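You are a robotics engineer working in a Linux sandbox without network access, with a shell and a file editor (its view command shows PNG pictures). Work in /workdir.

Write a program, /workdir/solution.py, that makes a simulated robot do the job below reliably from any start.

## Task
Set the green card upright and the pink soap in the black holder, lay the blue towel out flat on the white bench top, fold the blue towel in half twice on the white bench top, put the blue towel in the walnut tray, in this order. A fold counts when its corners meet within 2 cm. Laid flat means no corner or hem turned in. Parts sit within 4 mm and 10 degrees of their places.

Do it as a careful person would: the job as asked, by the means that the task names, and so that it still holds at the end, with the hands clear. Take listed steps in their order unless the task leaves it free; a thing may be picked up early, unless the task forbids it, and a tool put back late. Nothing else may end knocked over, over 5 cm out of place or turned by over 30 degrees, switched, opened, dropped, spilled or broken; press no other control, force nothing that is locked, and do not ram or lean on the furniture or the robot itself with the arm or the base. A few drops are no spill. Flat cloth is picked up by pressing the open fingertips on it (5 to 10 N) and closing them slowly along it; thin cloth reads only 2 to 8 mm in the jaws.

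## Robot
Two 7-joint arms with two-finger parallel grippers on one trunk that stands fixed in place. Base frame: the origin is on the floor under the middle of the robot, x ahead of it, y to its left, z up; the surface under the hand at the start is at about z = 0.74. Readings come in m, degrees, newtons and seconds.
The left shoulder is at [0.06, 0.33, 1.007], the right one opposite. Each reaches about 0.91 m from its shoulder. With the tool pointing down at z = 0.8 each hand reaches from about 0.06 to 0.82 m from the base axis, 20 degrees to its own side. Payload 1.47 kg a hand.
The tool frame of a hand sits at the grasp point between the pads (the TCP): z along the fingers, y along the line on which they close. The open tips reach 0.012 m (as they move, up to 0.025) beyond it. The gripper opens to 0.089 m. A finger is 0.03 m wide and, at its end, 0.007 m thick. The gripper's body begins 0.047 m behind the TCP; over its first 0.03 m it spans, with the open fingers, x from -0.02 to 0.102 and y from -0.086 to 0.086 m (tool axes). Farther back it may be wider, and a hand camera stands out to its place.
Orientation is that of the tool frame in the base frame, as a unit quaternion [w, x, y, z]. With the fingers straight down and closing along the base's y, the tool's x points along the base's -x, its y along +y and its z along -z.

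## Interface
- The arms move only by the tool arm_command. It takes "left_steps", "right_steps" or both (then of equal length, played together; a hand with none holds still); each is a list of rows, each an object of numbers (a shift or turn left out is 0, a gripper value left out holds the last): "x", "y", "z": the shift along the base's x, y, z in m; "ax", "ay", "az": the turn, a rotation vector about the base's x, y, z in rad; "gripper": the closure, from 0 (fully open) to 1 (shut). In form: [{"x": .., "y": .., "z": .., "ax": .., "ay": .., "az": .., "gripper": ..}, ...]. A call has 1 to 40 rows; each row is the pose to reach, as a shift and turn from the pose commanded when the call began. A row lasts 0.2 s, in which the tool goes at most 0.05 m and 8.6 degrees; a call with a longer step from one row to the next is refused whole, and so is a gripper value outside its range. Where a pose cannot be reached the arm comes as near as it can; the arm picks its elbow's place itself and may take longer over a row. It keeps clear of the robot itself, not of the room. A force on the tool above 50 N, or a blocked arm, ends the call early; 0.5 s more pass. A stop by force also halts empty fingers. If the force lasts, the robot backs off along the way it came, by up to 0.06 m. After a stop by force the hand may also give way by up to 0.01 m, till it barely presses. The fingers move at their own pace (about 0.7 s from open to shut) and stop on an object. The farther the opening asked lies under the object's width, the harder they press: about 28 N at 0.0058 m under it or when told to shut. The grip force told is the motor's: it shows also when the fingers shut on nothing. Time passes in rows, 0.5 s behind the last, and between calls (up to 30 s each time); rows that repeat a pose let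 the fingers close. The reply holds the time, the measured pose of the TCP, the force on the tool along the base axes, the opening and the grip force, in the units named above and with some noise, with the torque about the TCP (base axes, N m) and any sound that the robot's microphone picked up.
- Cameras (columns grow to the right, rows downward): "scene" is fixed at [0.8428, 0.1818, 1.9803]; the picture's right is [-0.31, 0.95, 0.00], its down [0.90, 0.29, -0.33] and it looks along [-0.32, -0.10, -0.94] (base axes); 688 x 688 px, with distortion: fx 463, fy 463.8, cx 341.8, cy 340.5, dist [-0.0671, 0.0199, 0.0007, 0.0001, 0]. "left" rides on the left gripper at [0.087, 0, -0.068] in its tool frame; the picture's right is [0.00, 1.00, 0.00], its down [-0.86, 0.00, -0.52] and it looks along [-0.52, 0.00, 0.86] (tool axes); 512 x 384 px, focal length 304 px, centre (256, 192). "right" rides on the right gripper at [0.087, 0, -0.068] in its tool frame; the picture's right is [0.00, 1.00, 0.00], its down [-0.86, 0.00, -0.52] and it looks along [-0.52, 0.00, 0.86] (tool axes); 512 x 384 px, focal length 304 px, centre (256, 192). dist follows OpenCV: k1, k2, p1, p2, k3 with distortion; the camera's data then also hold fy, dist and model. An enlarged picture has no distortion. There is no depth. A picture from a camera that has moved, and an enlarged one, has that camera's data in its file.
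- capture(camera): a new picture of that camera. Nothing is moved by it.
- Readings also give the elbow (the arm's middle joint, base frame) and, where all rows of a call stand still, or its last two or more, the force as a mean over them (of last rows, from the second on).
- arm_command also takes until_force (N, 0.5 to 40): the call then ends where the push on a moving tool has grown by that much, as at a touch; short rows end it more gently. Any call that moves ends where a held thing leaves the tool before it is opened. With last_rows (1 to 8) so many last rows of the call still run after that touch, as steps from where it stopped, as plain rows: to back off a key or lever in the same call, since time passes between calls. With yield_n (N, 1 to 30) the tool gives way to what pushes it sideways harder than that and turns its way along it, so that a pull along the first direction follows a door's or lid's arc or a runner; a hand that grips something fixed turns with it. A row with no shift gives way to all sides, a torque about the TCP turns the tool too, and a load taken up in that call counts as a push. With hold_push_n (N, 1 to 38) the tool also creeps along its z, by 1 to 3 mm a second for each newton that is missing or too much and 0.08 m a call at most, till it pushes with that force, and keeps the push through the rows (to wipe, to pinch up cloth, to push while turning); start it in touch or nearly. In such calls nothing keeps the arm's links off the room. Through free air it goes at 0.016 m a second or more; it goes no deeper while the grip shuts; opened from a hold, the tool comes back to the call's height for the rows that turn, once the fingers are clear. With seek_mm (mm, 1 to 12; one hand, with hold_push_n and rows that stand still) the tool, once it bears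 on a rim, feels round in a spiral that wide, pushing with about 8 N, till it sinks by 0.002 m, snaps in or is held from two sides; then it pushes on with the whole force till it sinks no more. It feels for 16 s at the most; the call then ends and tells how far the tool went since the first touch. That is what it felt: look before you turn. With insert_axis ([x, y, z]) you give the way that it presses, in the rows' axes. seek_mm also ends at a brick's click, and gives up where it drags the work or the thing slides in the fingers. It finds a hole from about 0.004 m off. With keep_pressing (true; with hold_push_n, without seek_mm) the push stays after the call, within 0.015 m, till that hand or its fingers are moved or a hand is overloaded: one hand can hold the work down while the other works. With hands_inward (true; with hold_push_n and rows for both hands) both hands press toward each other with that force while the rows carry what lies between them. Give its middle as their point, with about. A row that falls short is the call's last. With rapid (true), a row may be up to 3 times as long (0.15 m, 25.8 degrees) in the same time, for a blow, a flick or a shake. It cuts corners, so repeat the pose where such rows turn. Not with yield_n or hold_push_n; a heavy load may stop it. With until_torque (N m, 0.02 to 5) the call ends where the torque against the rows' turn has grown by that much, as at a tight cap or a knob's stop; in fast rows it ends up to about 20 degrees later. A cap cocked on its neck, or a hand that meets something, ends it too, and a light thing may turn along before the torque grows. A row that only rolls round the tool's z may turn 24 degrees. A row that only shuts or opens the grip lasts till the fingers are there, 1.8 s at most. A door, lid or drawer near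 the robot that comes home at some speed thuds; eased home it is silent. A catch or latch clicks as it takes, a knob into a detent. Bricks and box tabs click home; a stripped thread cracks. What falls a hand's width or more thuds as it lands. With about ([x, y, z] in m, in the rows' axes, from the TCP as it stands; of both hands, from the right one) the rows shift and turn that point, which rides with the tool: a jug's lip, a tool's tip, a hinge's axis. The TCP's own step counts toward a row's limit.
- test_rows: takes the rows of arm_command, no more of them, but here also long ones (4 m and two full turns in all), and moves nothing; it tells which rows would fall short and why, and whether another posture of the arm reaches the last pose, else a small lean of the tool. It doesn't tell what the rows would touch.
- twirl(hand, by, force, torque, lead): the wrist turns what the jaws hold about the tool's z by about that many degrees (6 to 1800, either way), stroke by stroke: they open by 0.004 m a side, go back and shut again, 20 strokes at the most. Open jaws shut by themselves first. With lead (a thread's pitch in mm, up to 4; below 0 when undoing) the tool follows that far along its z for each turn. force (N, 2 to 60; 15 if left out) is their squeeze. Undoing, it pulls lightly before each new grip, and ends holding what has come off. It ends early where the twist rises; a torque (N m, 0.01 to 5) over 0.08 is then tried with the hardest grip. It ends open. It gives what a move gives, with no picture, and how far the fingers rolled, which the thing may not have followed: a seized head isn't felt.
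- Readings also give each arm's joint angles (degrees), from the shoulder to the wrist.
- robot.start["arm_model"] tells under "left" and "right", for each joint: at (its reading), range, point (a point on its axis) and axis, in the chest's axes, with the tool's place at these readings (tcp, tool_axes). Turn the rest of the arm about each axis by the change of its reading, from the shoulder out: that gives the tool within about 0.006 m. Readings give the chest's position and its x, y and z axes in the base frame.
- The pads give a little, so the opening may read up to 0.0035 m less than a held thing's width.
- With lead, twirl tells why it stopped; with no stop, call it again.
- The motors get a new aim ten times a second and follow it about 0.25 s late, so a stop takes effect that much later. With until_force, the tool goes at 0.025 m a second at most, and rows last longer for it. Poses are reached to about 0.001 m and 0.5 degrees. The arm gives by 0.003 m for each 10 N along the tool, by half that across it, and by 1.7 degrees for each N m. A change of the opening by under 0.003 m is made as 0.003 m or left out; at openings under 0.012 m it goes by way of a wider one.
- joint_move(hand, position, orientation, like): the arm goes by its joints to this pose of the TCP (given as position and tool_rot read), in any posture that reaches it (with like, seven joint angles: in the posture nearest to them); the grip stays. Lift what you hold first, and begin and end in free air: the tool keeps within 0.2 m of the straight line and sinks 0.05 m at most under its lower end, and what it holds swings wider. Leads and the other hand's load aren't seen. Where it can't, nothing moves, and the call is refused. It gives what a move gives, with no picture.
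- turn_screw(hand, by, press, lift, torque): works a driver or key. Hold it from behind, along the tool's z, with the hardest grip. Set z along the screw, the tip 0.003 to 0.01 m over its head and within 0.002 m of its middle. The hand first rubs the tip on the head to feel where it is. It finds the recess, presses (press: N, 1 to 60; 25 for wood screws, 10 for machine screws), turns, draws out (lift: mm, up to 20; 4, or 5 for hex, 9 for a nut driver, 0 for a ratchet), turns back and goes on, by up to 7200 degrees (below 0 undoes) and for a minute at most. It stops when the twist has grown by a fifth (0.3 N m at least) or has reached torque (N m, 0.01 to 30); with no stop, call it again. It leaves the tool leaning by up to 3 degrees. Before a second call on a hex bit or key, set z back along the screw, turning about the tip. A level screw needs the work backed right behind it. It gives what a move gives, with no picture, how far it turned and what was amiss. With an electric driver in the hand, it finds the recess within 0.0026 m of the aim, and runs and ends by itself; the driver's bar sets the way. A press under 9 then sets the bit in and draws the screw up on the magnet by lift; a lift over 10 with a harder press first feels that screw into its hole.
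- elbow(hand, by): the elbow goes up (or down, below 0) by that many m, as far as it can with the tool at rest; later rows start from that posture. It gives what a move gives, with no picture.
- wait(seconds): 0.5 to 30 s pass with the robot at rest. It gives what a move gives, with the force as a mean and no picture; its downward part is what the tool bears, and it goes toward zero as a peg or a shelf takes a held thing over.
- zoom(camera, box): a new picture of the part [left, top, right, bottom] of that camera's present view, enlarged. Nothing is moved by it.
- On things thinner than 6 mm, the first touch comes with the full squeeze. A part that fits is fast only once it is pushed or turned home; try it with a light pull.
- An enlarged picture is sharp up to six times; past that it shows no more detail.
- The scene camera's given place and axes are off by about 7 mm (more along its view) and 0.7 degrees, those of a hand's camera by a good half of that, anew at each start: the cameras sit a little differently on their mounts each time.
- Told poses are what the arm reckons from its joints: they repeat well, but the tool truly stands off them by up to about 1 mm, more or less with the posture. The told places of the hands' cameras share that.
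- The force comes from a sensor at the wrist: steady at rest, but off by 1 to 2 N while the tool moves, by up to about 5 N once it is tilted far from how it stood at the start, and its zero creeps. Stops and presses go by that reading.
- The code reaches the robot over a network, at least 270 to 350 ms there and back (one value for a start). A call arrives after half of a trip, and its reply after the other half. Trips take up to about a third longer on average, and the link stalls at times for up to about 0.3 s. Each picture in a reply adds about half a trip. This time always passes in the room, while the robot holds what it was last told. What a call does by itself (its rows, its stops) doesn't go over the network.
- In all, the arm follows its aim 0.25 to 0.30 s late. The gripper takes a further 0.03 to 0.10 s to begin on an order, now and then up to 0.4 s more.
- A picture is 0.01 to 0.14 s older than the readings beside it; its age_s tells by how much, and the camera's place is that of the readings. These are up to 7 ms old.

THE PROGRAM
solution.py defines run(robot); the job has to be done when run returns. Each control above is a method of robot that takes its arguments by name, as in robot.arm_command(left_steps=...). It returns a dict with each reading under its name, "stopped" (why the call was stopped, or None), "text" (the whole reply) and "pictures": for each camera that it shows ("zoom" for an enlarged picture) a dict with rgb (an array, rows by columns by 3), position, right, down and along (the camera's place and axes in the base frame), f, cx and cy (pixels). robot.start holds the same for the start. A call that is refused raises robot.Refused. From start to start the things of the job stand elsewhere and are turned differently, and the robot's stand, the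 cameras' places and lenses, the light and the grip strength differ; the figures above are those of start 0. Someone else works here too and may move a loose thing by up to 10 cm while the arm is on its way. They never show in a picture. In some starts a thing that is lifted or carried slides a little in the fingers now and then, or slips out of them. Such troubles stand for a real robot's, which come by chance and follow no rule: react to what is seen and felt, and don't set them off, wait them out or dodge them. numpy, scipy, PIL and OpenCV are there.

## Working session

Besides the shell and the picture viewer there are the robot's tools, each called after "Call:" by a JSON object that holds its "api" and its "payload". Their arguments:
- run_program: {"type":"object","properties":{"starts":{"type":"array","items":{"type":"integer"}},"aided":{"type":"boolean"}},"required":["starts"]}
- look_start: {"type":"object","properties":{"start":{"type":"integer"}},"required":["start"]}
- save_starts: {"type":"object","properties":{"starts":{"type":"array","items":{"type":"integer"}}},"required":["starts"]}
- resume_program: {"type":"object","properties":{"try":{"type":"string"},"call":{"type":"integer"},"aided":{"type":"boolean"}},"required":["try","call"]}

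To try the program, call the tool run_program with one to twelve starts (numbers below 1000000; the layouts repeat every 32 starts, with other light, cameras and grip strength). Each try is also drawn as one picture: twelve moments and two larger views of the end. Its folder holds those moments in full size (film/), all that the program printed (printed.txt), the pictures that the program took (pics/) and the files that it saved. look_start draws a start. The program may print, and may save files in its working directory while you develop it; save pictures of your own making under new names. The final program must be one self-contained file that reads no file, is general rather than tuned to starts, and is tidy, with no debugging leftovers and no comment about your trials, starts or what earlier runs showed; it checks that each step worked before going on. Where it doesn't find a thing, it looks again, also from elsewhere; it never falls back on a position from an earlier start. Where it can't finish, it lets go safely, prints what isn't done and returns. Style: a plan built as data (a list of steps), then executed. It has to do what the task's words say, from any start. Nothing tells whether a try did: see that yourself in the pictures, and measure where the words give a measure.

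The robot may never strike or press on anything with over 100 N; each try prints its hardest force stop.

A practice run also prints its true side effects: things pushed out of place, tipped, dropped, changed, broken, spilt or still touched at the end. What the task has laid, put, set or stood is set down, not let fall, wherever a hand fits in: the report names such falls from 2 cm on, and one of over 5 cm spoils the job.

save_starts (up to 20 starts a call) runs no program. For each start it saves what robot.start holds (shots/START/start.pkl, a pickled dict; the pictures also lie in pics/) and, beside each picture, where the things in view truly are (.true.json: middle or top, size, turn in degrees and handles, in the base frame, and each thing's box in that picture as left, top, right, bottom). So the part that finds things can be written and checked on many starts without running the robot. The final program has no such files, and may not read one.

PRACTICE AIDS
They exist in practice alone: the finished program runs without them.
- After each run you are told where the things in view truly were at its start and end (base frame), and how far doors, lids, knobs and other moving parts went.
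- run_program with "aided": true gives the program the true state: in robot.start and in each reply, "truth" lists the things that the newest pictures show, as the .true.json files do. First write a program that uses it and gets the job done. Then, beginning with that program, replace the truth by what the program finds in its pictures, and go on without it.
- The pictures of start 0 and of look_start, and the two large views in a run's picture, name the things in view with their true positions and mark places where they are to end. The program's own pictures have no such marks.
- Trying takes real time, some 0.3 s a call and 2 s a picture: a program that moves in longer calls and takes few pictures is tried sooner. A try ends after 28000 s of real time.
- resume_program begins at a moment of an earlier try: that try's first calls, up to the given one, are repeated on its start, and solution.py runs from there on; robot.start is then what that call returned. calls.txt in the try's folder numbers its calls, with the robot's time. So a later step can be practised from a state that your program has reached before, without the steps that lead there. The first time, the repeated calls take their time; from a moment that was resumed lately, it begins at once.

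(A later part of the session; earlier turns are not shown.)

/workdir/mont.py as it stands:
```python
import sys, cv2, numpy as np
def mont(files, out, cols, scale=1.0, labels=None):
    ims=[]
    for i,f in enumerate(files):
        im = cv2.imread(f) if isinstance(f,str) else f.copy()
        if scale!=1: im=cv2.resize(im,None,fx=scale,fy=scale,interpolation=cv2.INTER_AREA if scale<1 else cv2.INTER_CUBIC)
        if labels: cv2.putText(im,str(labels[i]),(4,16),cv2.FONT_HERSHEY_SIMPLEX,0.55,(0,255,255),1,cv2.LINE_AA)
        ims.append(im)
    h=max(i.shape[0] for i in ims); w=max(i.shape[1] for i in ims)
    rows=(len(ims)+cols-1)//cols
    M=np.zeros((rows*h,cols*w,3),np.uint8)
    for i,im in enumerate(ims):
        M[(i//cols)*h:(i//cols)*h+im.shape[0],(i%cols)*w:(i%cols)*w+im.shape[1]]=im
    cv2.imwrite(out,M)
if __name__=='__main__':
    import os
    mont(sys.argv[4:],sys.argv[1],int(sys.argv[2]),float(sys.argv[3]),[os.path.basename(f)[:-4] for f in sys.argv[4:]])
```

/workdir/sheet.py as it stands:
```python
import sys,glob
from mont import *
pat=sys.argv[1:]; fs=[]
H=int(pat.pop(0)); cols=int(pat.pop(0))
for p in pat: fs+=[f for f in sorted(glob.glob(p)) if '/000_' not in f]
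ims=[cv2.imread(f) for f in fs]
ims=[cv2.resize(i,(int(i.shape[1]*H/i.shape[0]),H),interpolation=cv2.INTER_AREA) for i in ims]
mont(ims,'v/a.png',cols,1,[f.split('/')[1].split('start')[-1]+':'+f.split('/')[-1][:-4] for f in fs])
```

```bash
cd /workdir && cat > lg.sh <<'E'
#!/bin/bash
# lg.sh RUN [starts]
r=$1; shift
for d in runs/${r}_start*; do s=${d##*start}; if [ $# -gt 0 ] && ! [[ " $* " == *" $s "* ]]; then continue; fi; echo "== $s"; grep -v -E '^(in hand|   err|lowered|true up)' $d/log.txt | sed -E 's/F=\[[^]]*\] //g; s/ +/ /g; s/; the commanded.*one//' | cut -c1-${W:-170}; done
E
chmod +x lg.sh; ./lg.sh 047
```

```text
== 35
seated green card 1.0 [ 0.2822 -0.8936 0.1512] 1.381537148309674 -0.16230267343425453
seated pink soap 1.0 [ 0.0784 -4.0267 2.0192] 0.09434190863233503 -0.22072709172493887
[136 rt141] CK 72 parts done
[136 rt144] look 74 area 0.30 open 0.3 | 0.9 #2 d5
 close 76 right doubt 0.6 moved [-6. 4.] #2 d2.4
[154.7 rt171] pinched l: p=[0.3 0.52 1.001] o=0.0396 r: p=[0.385 0.15 0.743] o=0.0083
 TEXT 80 clock: 161.8 left_position: [0.3724, 0.2397, 0.9262] left_tool_rot: [0.019, 0.731, 0.682, -0.012] left_ft_force: [-2.5, 43.6, 12.5] left_ft_torque: [-1.87, -0.18
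 no corner an arm fell short
 site 0.34 -0.13 0 [0.443 0.0112]
 TEXT 82 clock: 165.8 left_position: [0.3714, 0.2387, 0.9258] left_tool_rot: [0.029, 0.728, 0.685, -0.016] left_ft_force: [-6.0, 43.1, 12.2] left_ft_torque: [-1.92, -0.37
[165.8 rt185] TROUBLE an arm fell short l: p=[0.372 0.237 0.901] o=0.0585 r: p=[0.4 0.124 0.849] o=0.0399
[174 rt194] look 85 area 0.30 open 0.31 | 0.9 #2 d4
 close 87 right doubt 0.4 moved [-5. 2.] #2 d2.2
[190.9 rt219] pinched l: p=[0.301 0.52 1.001] o=0.0396 r: p=[0.385 0.154 0.743] o=0.0083
 TEXT 91 clock: 197.4 left_position: [0.3732, 0.2447, 0.9273] left_tool_rot: [0.018, 0.745, 0.667, -0.01] left_ft_force: [-2.9, 43.3, 11.9] left_ft_torque: [-1.68, -0.29,
 no corner an arm fell short
 site 0.34 -0.13 0 [0.443 0.0112]
 TEXT 93 clock: 200.9 left_position: [0.3711, 0.2439, 0.9271] left_tool_rot: [0.027, 0.74, 0.672, -0.011] left_ft_force: [-6.3, 42.9, 11.5] left_ft_torque: [-1.84, -0.33,
[200.9 rt233] TROUBLE an arm fell short l: p=[0.372 0.243 0.902] o=0.0585 r: p=[0.401 0.129 0.849] o=0.0396
[209 rt241] look 96 area 0.31 open 0.32 | 1.4 #2 d4
 close 98 right doubt 1.1 moved [-6. 3.] #2 d2.2
[225.7 rt268] pinched l: p=[0.301 0.52 1.002] o=0.0405 r: p=[0.385 0.158 0.743] o=0.0077
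 TEXT 102 clock: 232.0 left_position: [0.3728, 0.2494, 0.9284] left_tool_rot: [0.021, 0.758, 0.652, -0.007] left_ft_force: [-2.1, 44.9, 11.5] left_ft_torque: [-1.8, -0.26
 no corner an arm fell short
 site 0.34 -0.13 0 [0.443 0.0112]
 TEXT 104 clock: 236.2 left_position: [0.3712, 0.2483, 0.9279] left_tool_rot: [0.029, 0.756, 0.653, -0.011] left_ft_force: [-5.8, 44.0, 11.6] left_ft_torque: [-1.94, -0.3
[236.2 rt282] TROUBLE an arm fell short l: p=[0.372 0.247 0.903] o=0.0576 r: p=[0.399 0.132 0.85 ] o=0.0396
[244 rt289] look 107 area 0.31 open 0.32 | 1.9 #2 d3
 close 109 right doubt 1.2 moved [-5. 2.] #2 d2.6
[260.7 rt316] pinched l: p=[0.301 0.519 1.002] o=0.0399 r: p=[0.386 0.162 0.743] o=0.0077
 TEXT 113 clock: 267.7 left_position: [0.3734, 0.2526, 0.9296] left_tool_rot: [0.022, 0.758, 0.652, -0.007] left_ft_force: [-2.0, 44.8, 12.3] left_ft_torque: [-1.67, -0.2
 no corner an arm fell short
 site 0.34 -0.13 0 [0.443 0.0112]
 TEXT 115 clock: 271.6 left_position: [0.3712, 0.2522, 0.9281] left_tool_rot: [0.027, 0.756, 0.654, -0.008] left_ft_force: [-5.1, 43.6, 10.5] left_ft_torque: [-1.8, -0.47
[271.6 rt334] TROUBLE an arm fell short l: p=[0.372 0.251 0.903] o=0.0588 r: p=[0.4 0.137 0.85 ] o=0.0396
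== 47
TROUBLE the green card does not go into the holder
TROUBLE the green card is not to be seen
TROUBLE the green card is not to be seen
Traceback (most recent call last):
 File "solution.py", line 12, in run
 ok=F.seated(part)
 File "/workdir/src/g_parts.py", line 184, in seated
 seat = station.home_in(hand, HOLDER, hover) @ Frame.level(part.seat, 0)
 ~~~~~~~~~~~~~~~^^^^^^^^^^^^^^^^^^^^^
 File "/workdir/src/f_station.py", line 174, in home_in
 raise Trouble(f"the {shape.name} does not stay in view")
<run_path>.Trouble: the black holder does not stay in view

== 52
seated green card 1.0 [-1.5111 -0.896 0.7231] 0.8500727631209898 0.12307916760346416
TROUBLE the pink soap is not in the hand
seated pink soap 1.0 [ 0.9037 -4.1229 1.467 ] 0.10957968828658272 -0.06674434943687402
[126 rt125] CK 66 parts done
[126 rt128] look 68 area 0.35 open 0.34 | 0.1 #2 d3 | 4.7 #0 d38 | 5.5 #1 d45 | 6.0 #3 d5
 close 70 left doubt 0.3 moved [-1. -2.] #2 d0.9
[138.7 rt142] pinched l: p=[0.696 0.104 0.743] o=0.0048 r: p=[ 0.299 -0.52 1. ] o=0.07
 site 0.5 0.65 -45 [0.5116 0.1582]
[148 rt170] look 75 area 0.39 open 0.41 | 0.2 #1 d2 | 1.5 #0 d94 | 3.0 #0 d2
 close 77 right doubt 0.1 moved [-0. -3.] #1 d1.0
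[159.2 rt198] pinched l: p=[0.335 0.334 0.781] o=0.0044 r: p=[0.62 0.09 0.744] o=0.0044
 site 0.44 0.18 0 [ 0.6216 -0.0518]
[169.2 rt229] stretched 0.392 stopped in row 4 (left hand): the force on the tool changed by as much l: p=[0.542 0.144 1.18 ] o=0.0044 r: p=[ 0.542 -0.248 1.18 ] o=0.0037
 site 0.3 -0.17 0 [0.4616 0.0682]
[180 rt261] look 86 area 0.06 open 0.15 | 2.8 #3 d32 | 5.1 #0 d63
 site 0.5 0.67 -45 [0.4916 0.0682]
[193 rt294] look 90 area 0.44 open 0.47 | 4.0 #3 d58
 site 0.5 0.67 -45 [0.4916 0.0682]
[211 rt341] look 95 area 0.44 open 0.44 | 0.4 #3 d0 | 3.8 #0 d67 | 5.8 #2 d126
 close 97 left doubt 0.0 moved [ 0. -1.] #3 d0.5
 TEXT 98 clock: 218.9 left_position: [0.6038, -0.0734, 0.8571] left_tool_rot: [0.001, 0.911, -0.413, 0.0] left_ft_force: [-0.1, -0.5, 0.5] left_ft_torque: [0.08, -0.01, 0
 no corner an arm fell short
 site 0.5 0.67 -45 [0.4916 0.0682]
 TEXT 100 clock: 222.2 left_position: [0.6039, -0.0732, 0.8959] left_tool_rot: [0.0, 0.911, -0.413, 0.0] left_ft_force: [-0.2, -0.3, 0.5] left_ft_torque: [0.07, -0.02, 0.
[222.2 rt367] TROUBLE an arm fell short l: p=[ 0.604 -0.073 0.871] o=0.0405 r: p=[0.314 0.245 0.786] o=0.0031
 TEXT 101 clock: 224.4 left_position: [0.6039, -0.0732, 0.896] left_tool_rot: [0.0, 0.911, -0.413, 0.0] left_ft_force: [0.0, -0.3, 0.6] left_ft_torque: [0.07, 0.0, 0.0] l
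 TEXT 102 clock: 225.4 left_position: [0.6035, -0.0732, 0.8992] left_tool_rot: [0.0, 0.911, -0.413, 0.0] left_ft_force: [-0.4, -0.3, 0.8] left_ft_torque: [0.06, -0.06, -0
[231 rt380] look 105 area 0.42 open 0.42 | 0.1 #3 d0 | 5.1 #0 d63 | 5.9 #2 d126
 close 107 left doubt 0.0 moved [ 0. -1.] #3 d0.7
[246.8 rt404] pinched l: p=[ 0.605 -0.076 0.743] o=0.0041 r: p=[ 0.3 -0.52 1. ] o=0.0405
 site 0.5 0.65 -45 [0.5116 0.1582]
[250.9 rt415] TROUBLE stopped in row 6 (left hand): the held thing left the tool stopped in row 6 (left hand): the held thing left the tool; the comman l: p=[ 0.609 -0.07
[257 rt423] look 114 area 0.42 open 0.43 | 0.9 #3 d2 | 2.4 #1 d30 | 2.7 #0 d57 | 4.9 #2 d122
 close 116 left doubt 3.0 moved [ 2. -3.] #0 d55.7
 close 117 right doubt 0.5 moved [-1. -0.] #3 d0.4
[268.7 rt442] pinched l: p=[0.534 0.114 0.747] o=0.0048 r: p=[ 0.638 -0.108 0.744] o=0.0054
 site 0.44 0.18 0 [ 0.6216 -0.0518]
[278.0 rt472] stretched 0.322 stopped in row 12 (left hand): the force on the tool changed by as muc l: p=[0.541 0.11 1.18 ] o=0.0048 r: p=[ 0.542 -0.213 1.18 ] o=0.0054
 site 0.44 0.18 0 [ 0.6216 -0.0518]
[294 rt513] look 126 area 0.80 open 0.79 | 0.0 #1 d2 | 0.3 #2 d3
[294 rt513] CK 126 spread
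[294 rt515] look 127 area 0.80 open 0.79 | 0.0 #1 d2 | 0.1 #2 d3
 close 129 left doubt 0.0 moved [-0. -3.] #1 d0.5
[309.8 rt546] pinched l: p=[0.578 0.158 0.744] o=0.0 r: p=[ 0.3 -0.519 1. ] o=0.0405
 no corner the fingers hold no cloth
 TEXT 134 clock: 320.2 left_position: [0.5803, 0.1698, 0.8889] left_tool_rot: [0.0, 0.399, 0.917, -0.006] left_ft_force: [3.7, 12.0, -2.1] left_ft_torque: [-0.59, 0.14, -
 no corner an arm fell short
 site 0.34 1.53 0 [0.5616 0.0082]
 TEXT 136 clock: 324.9 left_position: [0.5838, 0.1649, 0.8998] left_tool_rot: [0.002, 0.571, 0.821, -0.011] left_ft_force: [9.9, 8.0, 3.3] left_ft_torque: [-0.8, 0.79, 0.
[324.9 rt572] TROUBLE an arm fell short l: p=[0.584 0.164 0.875] o=0.0598 r: p=[0.55 0.099 0.877] o=0.0394
== 57
seated green card 1.0 [-0.7253 -1.7554 0.9268] 1.0174117649419165 -0.13967072338340358
seated pink soap 1.0 [ 0.8445 -1.4834 2.3863] 0.013199888914759959 -0.20074220008879706
[102 rt103] CK 56 parts done
[102 rt106] look 58 area 0.27 open 0.28 | 0.9 #2 d5 | 3.3 #3 d72 | 5.6 #2 d83
 close 60 right doubt 0.8 moved [-1. 5.] #2 d1.9
[115.0 rt121] pinched l: p=[0.3 0.52 1. ] o=0.0402 r: p=[0.578 0.098 0.744] o=0.0062
 site 0.5 0.79 -45 [0.4841 0.0567]
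[140 rt197] look 68 area 0.31 open 0.34 | 0.3 #3 d5
 close 70 left doubt 0.2 moved [1. 5.] #3 d1.5
[155.9 rt255] pinched l: p=[0.507 0.203 0.744] o=0.0035 r: p=[0.307 0.233 0.78 ] o=0.0047
 site 0.44 -0.15 0 [0.5341 0.0167]
[159.6 rt271] TROUBLE stopped in row 4 (left hand): the held thing left the tool stopped in row 4 (left hand): the held thing left the tool; the comman l: p=[0.512 0.199 
[170 rt286] look 78 area 0.38 open 0.41 | 0.0 #3 d5 | 5.5 #2 d18
 close 80 right doubt 0.0 moved [-0. 5.] #3 d0.3
[183.7 rt301] pinched l: p=[0.3 0.52 1. ] o=0.0406 r: p=[0.477 0.248 0.743] o=0.0031
 site 0.5 0.79 -45 [0.4841 0.0567]
[187.7 rt310] TROUBLE stopped in row 6 (right hand): the held thing left the tool stopped in row 6 (right hand): the held thing left the tool; the comma l: p=[0.3 0.52 1.
[199 rt323] look 88 area 0.45 open 0.46 | 0.3 #3 d5 | 5.3 #2 d6
 close 90 left doubt 0.3 moved [1. 6.] #3 d1.4
[210.3 rt339] pinched l: p=[0.526 0.265 0.744] o=0.0043 r: p=[ 0.301 -0.519 1. ] o=0.0402
 site 0.5 0.8 0 [0.4641 0.0267]
[222 rt379] look 96 area 0.50 open 0.52 | 0.3 #0 d4 | 1.7 #2 d6
 close 98 right doubt 0.2 moved [-1. 4.] #0 d0.2
[234.3 rt408] pinched l: p=[0.215 0.027 0.781] o=0.0035 r: p=[0.577 0.064 0.744] o=0.0043
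 site 0.44 -0.15 0 [0.5341 0.0167]
[249.7 rt459] TROUBLE stopped in row 33 (left hand): the held thing left the tool stopped in row 33 (left hand): the held thing left the tool; the comma l: p=[0.279 0.143
[257 rt470] look 106 area 0.36 open 0.38 | 0.1 #3 d7 | 2.3 #1 d139 | 4.5 #0 d1
 close 108 right doubt 0.0 moved [-2. 5.] #3 d2.5
[268.3 rt487] pinched l: p=[0.3 0.52 0.999] o=0.0402 r: p=[0.461 0.128 0.744] o=0.0027
 site 0.5 0.79 -45 [0.4841 0.0567]
[271.9 rt498] TROUBLE stopped in row 3 (right hand): the held thing left the tool stopped in row 3 (right hand): the held thing left the tool; the comma l: p=[0.3 0.52 0.
```

```bash
cd /workdir && head -22 runs/047_start47/log.txt | cut -c1-130; python3 sheet.py 288 5 'runs/047_start47/pics/0[1-5]*_zoom.png'
```

```text
true up -4.205881325873205 [0.5942 0.1395 0.0005]
in hand 1.0 [-0.2912 -0.144  72.5877] [-0.043  -0.1537  0.0013]
in hand 1.0 [ 0.7537 -0.6009 72.1826] [-0.2574 -0.1779  0.0032]
   err(tool axes) held [ 2.0362 -0.5812 -0.8123] holder [-0.145  -1.3776  0.0011]
lowered [ 0.5343 -0.3981 15.3213] [0.1 0.2 0.5] stopped in row 4 (le
in hand 1.0 [ 0.6728 -0.19   71.7316] [-0.0384 -0.1507 -0.0017]
   err(tool axes) held [ 2.035  -0.5487 -1.0733] holder [-0.2484 -1.377  -0.0094]
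lowered [ 0.4359 -0.5435 14.6778] [-0.4 -0.4  0.4] stopped in row 5 (le
in hand 1.0 [ 1.3461 -0.4699 71.3215] [-0.1565 -0.169   0.0017]
   err(tool axes) held [ 3.009   0.0344 -1.5639] holder [ 0.0962 -1.3342 -0.014 ]
lowered [ 0.7328 -0.0507 16.2959] [0.1 0.1 0.5] stopped in row 3 (le
in hand 1.0 [ 1.0031 -0.6846 71.1887] [-0.3904 -0.0705 -0.1864]
   err(tool axes) held [ 2.2888 -0.3548 -1.6991] holder [-0.1997 -1.2809 -0.0084]
lowered [ 0.453   0.3325 15.6257] [0.1 0.3 0.7] stopped in row 4 (le
in hand 1.0 [ 1.1354 -0.4792 71.0897] [ 0.0192 -0.0211 -0.1336]
   err(tool axes) held [ 3.0811 -0.2934 -2.0023] holder [-0.0789 -1.4378 -0.0215]
lowered [-0.2848  0.2456 16.9316] [-0.1  0.2  0.4] stopped in row 3 (le
TROUBLE the green card does not go into the holder
TROUBLE the green card is not to be seen
TROUBLE the green card is not to be seen
in hand 0.9230769230769231 [-0.1418  0.1169 24.9921] [ 1.1919 -0.1946  0.0187]
in hand 0.9153846153846154 [ 0.4573 -0.2407 24.9583] [ 1.2334 -0.1678  0.0147]
```

View /workdir/v/a.png

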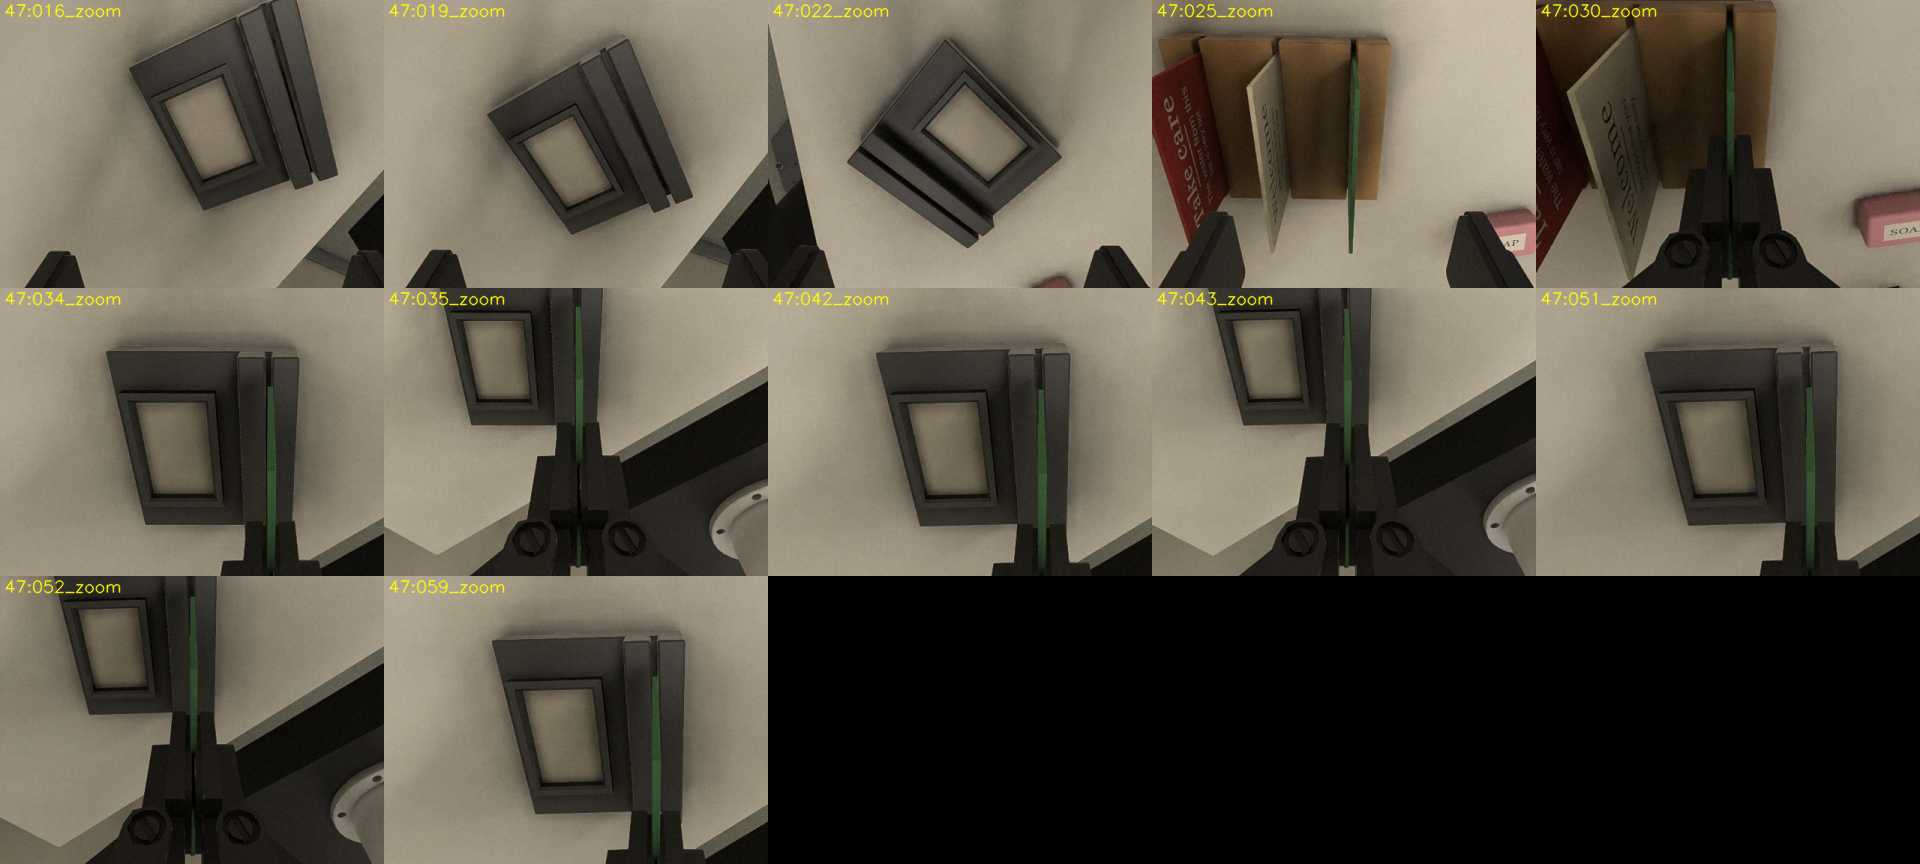

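```bash
cd /workdir; ls; wc -l src/*; cat solution.py
```

```text
dev.py
ed.py
lay.py
lg.sh
mont.py
pics
runs
sheet.py
shots
solution.py
src
start0
t1.py
t10.py
t11.py
t12.py
t13.py
t14.py
t2.py
t3.py
t4.py
t5.py
t6.py
t7.py
t8.py
t9.py
v
variant
  156 src/a_base.py
  207 src/b_rig.py
  205 src/c_view.py
  208 src/d_shape.py
   89 src/e_outline.py
  174 src/f_station.py
  194 src/g_parts.py
  189 src/h_cloth.py
  142 src/i_flat.py
 1564 total
exec(open('/workdir/dev.py').read())
def run(robot):
    try:
        st,fresh=station(robot)
        if fresh:
          st.prepare(); F=Fitter(st)
          for part in (CARD_PART,SOAP_PART):
            for k in range(3):
              try: F.place(part)
              except Trouble as e:
                log('TROUBLE',e); st.held.clear(); st.rig.grip({h:0.07 for h in HANDS}); st.things.pop(part.shape,None); continue
              ok=F.seated(part)
              if ok: break
          holder=st.things[HOLDER]; st.survey(); st.align(st.things[HOLDER],holder); checkpoint(st,'parts done')
        c=Cloth(st); S=Spreader(c)
        for k in range(4):
            try: S.spread()
            except Trouble as e:
                show(st.rig,'TROUBLE '+str(e)); c.let_go(HANDS); continue
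            c.look(); checkpoint(st,'spread')
            if truth(st.rig,'blue towel')['lies_open']>0.97: break
    except Exception: log(traceback.format_exc())
```

```bash
cd /workdir; cat src/a_base.py src/b_rig.py
```

```text
import math
from copy import copy
from functools import cached_property
from itertools import product, takewhile

import cv2
import numpy as np
from scipy import ndimage, optimize
from scipy.spatial import KDTree
from scipy.spatial.transform import Rotation

HANDS = ("left", "right")
UP = np.array([0.0, 0.0, 1.0])
MAX_OPENING = 0.089
TIPS = 0.025
TOP = 0.74


# ---------------------------------------------------------------- geometry

def other(hand):
    return HANDS[1 - HANDS.index(hand)]


def unit(v):
    v = np.asarray(v, float)
    return v / max(np.linalg.norm(v), 1e-12)


def wrap(angle, period=360.0):
    return (angle + period / 2) % period - period / 2


def direction(angle):
    return np.array([math.cos(math.radians(angle)), math.sin(math.radians(angle))])


def angle_of(v):
    return math.degrees(math.atan2(v[1], v[0]))


def across(v):
    return np.array([-v[1], v[0]])


def at_height(xy, z):
    return np.array([xy[0], xy[1], z], float)


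def turn(vector):
    return cv2.Rodrigues(np.asarray(vector, float))[0]


def turn_vector(matrix):
    return Rotation.from_matrix(matrix).as_rotvec()


def tool_axes(heading, lean=(0.0, 0.0)):
    """Fingers down with the camera side towards `heading`, then the tips swung along `lean` (degrees)."""
    x = at_height(direction(heading), 0.0)
    upright = np.column_stack([x, np.cross(-UP, x), -UP])
    return turn(np.radians([lean[1], -lean[0], 0.0])) @ upright


def tip_reach(opening):
    """How far the fingertips stand beyond the tool point."""
    return TIPS - 0.013 * (opening / MAX_OPENING) ** 2


def least_lean(distance, rise):
    """Degrees of outward lean needed for fingertips that far from a shoulder; 90 where they are out of reach."""
    leans = np.arange(0.0, 62.0)
    sin, cos = np.sin(np.radians(leans)), np.cos(np.radians(leans))
    wrist = np.hypot(np.asarray(distance)[..., None] - 0.272 * sin - 0.076 * cos,
                     np.asarray(rise)[..., None] + 0.272 * cos - 0.076 * sin)
    return np.where(wrist < 0.625, leans, 90.0).min(-1)


def box_corners(box):
    return np.array(list(product(*np.transpose(box))))


class Frame:
    """A place with three axes."""

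    def __init__(self, origin, axes):
        self.origin, self.axes = np.array(origin, float), np.array(axes, float)

    @classmethod
    def level(cls, origin, yaw):
        return cls(origin, turn(UP * math.radians(yaw)))

    @property
    def yaw(self):
        return angle_of(self.axes[:, 0])

    @property
    def tilt(self):
        return math.degrees(math.acos(min(1.0, abs(self.axes[2, 2]))))

    def outward(self, points):
        return np.asarray(points, float) @ self.axes.T + self.origin

    def inward(self, points):
        return (np.asarray(points, float) - self.origin) @ self.axes

    def inverse(self):
        return Frame(self.inward(np.zeros(3)), self.axes.T)

    def __matmul__(self, other):
        return Frame(self.outward(other.origin), self.axes @ other.axes)


class Chain:
    """Kinematics of one arm."""

    def __init__(self, model, chest, chest_axes):
        frame = np.array(chest_axes, float).T
        self.zero = np.radians(model["at"])
        self.limits = np.radians(model["range"])
        self.points = np.array(model["point"]) @ frame.T + chest
        self.axes = np.array([unit(frame @ a) for a in model["axis"]])
        self.tcp = frame @ model["tcp"] + chest
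        self.tool = Rotation.from_matrix(frame @ np.array(model["tool_axes"]).T).as_matrix()
        self.shoulder = self.points[0]
        self.spin = np.sign(self.axes[0][2])

    def forward(self, q):
        rot, shift = np.eye(3), np.zeros(3)
        points, axes = np.empty((7, 3)), np.empty((7, 3))
        for i in range(7):
            points[i], axes[i] = rot @ self.points[i] + shift, rot @ self.axes[i]
            step = turn(axes[i] * (q[i] - self.zero[i]))
            rot, shift = step @ rot, step @ (shift - points[i]) + points[i]
        return rot @ self.tcp + shift, rot @ self.tool, points, axes

    def azimuth(self, position):
        return angle_of(np.asarray(position)[:2] - self.shoulder[:2])

    def solve(self, position, axes, seed=None):
        """Elbow-up joint angles for a pose, or None."""
        if seed is None:
            azimuth = self.azimuth(position)
            roll = self.spin * wrap(azimuth - angle_of(axes[:, 0]))
            seed = np.radians([self.spin * azimuth, 20.0, 0.0, 100.0, 0.0, 80.0, roll])
        q = np.array(seed, float)
        for _ in range(40):
            tcp, tool, points, joint_axes = self.forward(q)
            error = np.r_[position - tcp, 0.3 * cv2.Rodrigues(axes @ tool.T)[0].ravel(), -0.02 * q[2]]
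            if np.linalg.norm(error[:6]) < 3e-4 and abs(q[2]) < 0.02:
                return q
            jacobian = np.vstack([np.cross(joint_axes, tcp - points).T, 0.3 * joint_axes.T, 0.02 * np.eye(7)[2]])
            step = np.linalg.solve(jacobian.T @ jacobian + 1e-5 * np.eye(7), jacobian.T @ error)
            q = np.clip(q + step * min(1.0, 0.4 / np.abs(step).max()), self.limits[:, 0] + 0.05, self.limits[:, 1] - 0.05)
            q[3] = max(q[3], math.radians(32.0))
        return None


# ---------------------------------------------------------------- the robot

class Trouble(Exception):
    """A step did not go as planned."""


class Pose:
    """A hand's place: where its shut fingertips are, the heading of its camera side, the fingers' lean, the opening."""

    def __init__(self, position, heading, lean=(0.0, 0.0), opening=None):
        self.position = np.array(position, float)
        self.heading = float(heading)
        self.lean = np.array(lean, float)
        self.opening = opening

    @classmethod
    def of(cls, tool):
        fingers = tool.axes[:, 2]
        lean = unit(fingers[:2]) * math.degrees(math.atan2(np.linalg.norm(fingers[:2]), -fingers[2]))
        upright = turn(np.radians([-lean[1], lean[0], 0.0])) @ tool.axes
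        return cls(tool.origin + TIPS * fingers, angle_of(upright[:, 0]), lean)

    @cached_property
    def axes(self):
        return tool_axes(self.heading, self.lean)

    @property
    def tcp(self):
        return self.position - TIPS * self.axes[:, 2]

    @property
    def tool(self):
        return Frame(self.tcp, self.axes)

    def but(self, shift=(0.0, 0.0, 0.0), z=None, **changes):
        fields = dict(position=self.position, heading=self.heading, lean=self.lean, opening=None)
        fields.update(changes)
        pose = Pose(**fields)
        pose.position += shift
        if z is not None:
            pose.position[2] = z
        return pose

    def clearance(self, points, opening):
        """The least distance from the hand, with its camera, to these points."""
        if not len(points):
            return 1.0
        local, half = self.tool.inward(points), opening / 2
        local[:, 1] = np.abs(local[:, 1])
        parts = np.array([[(-0.016, 0.0, -0.03), (0.016, half + 0.012, tip_reach(opening))],
                          [(-0.02, 0.0, -0.2), (0.02, half + 0.042, -0.022)],
                          [(-0.04, 0.0, -0.2), (0.105, 0.045, -0.047)]])
        outside = np.maximum(parts[:, :1] - local, local - parts[:, 1:])
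        return float((np.linalg.norm(np.maximum(outside, 0), axis=2) + np.minimum(outside.max(2), 0)).min())


class Rig:
    """The robot's calls, with its newest readings."""

    def __init__(self, robot):
        self.robot = robot
        self.state = dict(robot.start)
        chest = np.array(self.state["chest position"], float)
        self.chain = {h: Chain(robot.start["arm_model"][h], chest, self.state["chest axes"]) for h in HANDS}

    def call(self, control, **arguments):
        reply = getattr(self.robot, control)(**arguments)
        self.state.update(reply)
        return reply

    def tool(self, hand):
        w, x, y, z = self.state[hand + "_tool_rot"]
        return Frame(self.state[hand + "_position"], Rotation.from_quat([x, y, z, w]).as_matrix())

    def pose(self, hand):
        return Pose.of(self.tool(hand))

    def position(self, hand):
        return self.pose(hand).position

    def opening(self, hand):
        return self.state[hand + "_opening"]

    def force(self, hand):
        return np.array(self.state[hand + "_ft_force"], float)

    def joints(self, hand):
        return np.array(self.state[hand + "_joint angles"], float)

    def solids(self, hand):
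        """Sets of points whose hulls hold the arm's links, the hand and its camera."""
        joints, tool = self.chain[hand].forward(np.radians(self.joints(hand)))[2], self.tool(hand)
        ball = 0.068 * np.array([unit(way) for way in product((-1, 0, 1), repeat=3)])
        line = [joints[0], joints[3], joints[4], joints[5], joints[6], tool.outward(UP * -0.14)]
        links = [np.vstack([a + ball, b + ball]) for a, b in zip(line, line[1:])]
        parts = [[(-0.02, -0.03, -0.05), (0.02, 0.03, TIPS)], [(-0.04, -0.065, -0.14), (0.04, 0.065, -0.03)],
                 [(0.0, -0.025, -0.1), (0.115, 0.025, -0.045)]]
        return links + [tool.outward(box_corners(part)) for part in parts]

    def roll(self, hand, pose):
        """The wrist's turn away from its middle."""
        return wrap(pose.heading - self.chain[hand].azimuth(pose.position))

    def lean(self, hand, position):
        """The least lean of the fingers, away from the shoulder, with which the arm reaches a point."""
        offset = np.asarray(position) - self.chain[hand].shoulder
        return unit(offset[:2]) * float(least_lean(np.linalg.norm(offset[:2]), offset[2]))

    def leaning(self, hand, pose):
        """The pose with its lean raised, where the arm would not reach it otherwise."""
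        needed = self.lean(hand, pose.position)
        missing = max(0.0, np.linalg.norm(needed) - pose.lean @ unit(needed))
        return pose.but(lean=pose.lean + missing * unit(needed), opening=pose.opening)

    def between(self, hand, a, b, share):
        """The pose part way from a to b, with the wrist turning the way that its range allows."""
        chain = self.chain[hand]
        sweep = wrap(chain.azimuth(b.position) - chain.azimuth(a.position)) + self.roll(hand, b) - self.roll(hand, a)
        return Pose(a.position + share * (b.position - a.position), a.heading + share * sweep,
                    a.lean + share * (b.lean - a.lean), b.opening)

    def sample(self, paths, speed):
        """Poses one row apart along the hands' paths."""
        last = {h: self.pose(h) for h in paths}
        rows = {h: [] for h in paths}
        for leg in range(max(len(p) for p in paths.values())):
            goals = {h: p[min(leg, len(p) - 1)] for h, p in paths.items()}
            count = 1
            for h, goal in goals.items():
                half = self.between(h, last[h], goal, 0.5)
                spin = 2 * math.hypot(half.heading - last[h].heading, np.linalg.norm(half.lean - last[h].lean))
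                shift = np.linalg.norm(goal.position - last[h].position) + TIPS * math.radians(spin) * 0.5
                count = max(count, math.ceil(shift / min(0.2 * speed, 0.045)), math.ceil(spin / 7.5))
            for h, goal in goals.items():
                rows[h] += [self.between(h, last[h], goal, (i + 1) / count) for i in range(count)]
            last = goals
        return rows

    @staticmethod
    def row(pose, tool):
        values = np.r_[pose.tcp - tool.origin, turn_vector(pose.axes @ tool.axes.T)]
        row = dict(zip(("x", "y", "z", "ax", "ay", "az"), values.tolist()))
        if pose.opening is not None:
            row["gripper"] = float(np.clip(1.0 - pose.opening / MAX_OPENING, 0.0, 1.0))
        return row

    def miss(self, hand, pose):
        """How far the hand is from a pose, in rows."""
        tool = self.tool(hand)
        spin = np.degrees(np.linalg.norm(turn_vector(pose.axes @ tool.axes.T)))
        return max(np.linalg.norm(pose.tcp - tool.origin) / 0.05, spin / 8.6)

    def play(self, rows, **options):
        """Sends poses as rows, in as few calls as may be. Returns why the arms stopped, or None."""
        rows = {h: list(poses) for h, poses in rows.items()}
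        while all(rows.values()):
            gap = max(self.miss(h, poses[0]) for h, poses in rows.items())
            if gap > 1.8:
                return "an arm fell short"
            steps = {}
            for h, poses in rows.items():
                if gap > 0.98:
                    poses.insert(0, self.between(h, self.pose(h), poses[0], 0.5))
                tool = self.tool(h)
                near = takewhile(lambda p: np.linalg.norm(turn_vector(p.axes @ tool.axes.T)) < 2.8, poses[:40])
                steps[h] = [self.row(pose, tool) for pose in near]
            count = min(len(s) for s in steps.values())
            reply = self.call("arm_command", **{h + "_steps": s[:count] for h, s in steps.items()}, **options)
            if reply["stopped"]:
                return reply["stopped"]
            rows = {h: poses[count:] for h, poses in rows.items()}
        return None

    def move(self, paths, speed=0.235, **options):
        return self.play(self.sample(paths, speed), **options)

    def go(self, paths, speed=0.235):
        """A move that has to arrive."""
        stopped = self.move(paths, speed)
        if stopped or any(self.miss(h, path[-1]) > 0.4 for h, path in paths.items()):
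            raise Trouble(stopped or "an arm fell short")

    def route(self, hand, goal, height):
        """Up to a safe height, over, and down to the goal."""
        start = self.pose(hand)
        if np.linalg.norm((goal.position - start.position)[:2]) < 0.012 and abs(wrap(goal.heading - start.heading)) < 6:
            return [goal] * 3
        return [self.leaning(hand, start.but(z=max(height, start.position[2]))),
                self.leaning(hand, goal.but(z=max(height, goal.position[2]), opening=goal.opening)), goal]

    def travel(self, goals, height=TOP + 0.13):
        self.go({h: self.route(h, goal, height) for h, goal in goals.items()})

    def grip(self, openings):
        self.play({h: [self.pose(h).but(opening=opening)] for h, opening in openings.items()})

    def unwind(self, hand, pose):
        """Goes to a pose by the joints, ending with the elbow up."""
        joints = self.chain[hand].solve(pose.tcp, pose.axes)
        x, y, z, w = Rotation.from_matrix(pose.axes).as_quat().tolist()
        try:
            self.call("joint_move", hand=hand, position=pose.tcp.tolist(), orientation=[w, x, y, z],
                      like=np.degrees(joints).tolist())
        except self.robot.Refused:
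            self.move({hand: [pose]})
```

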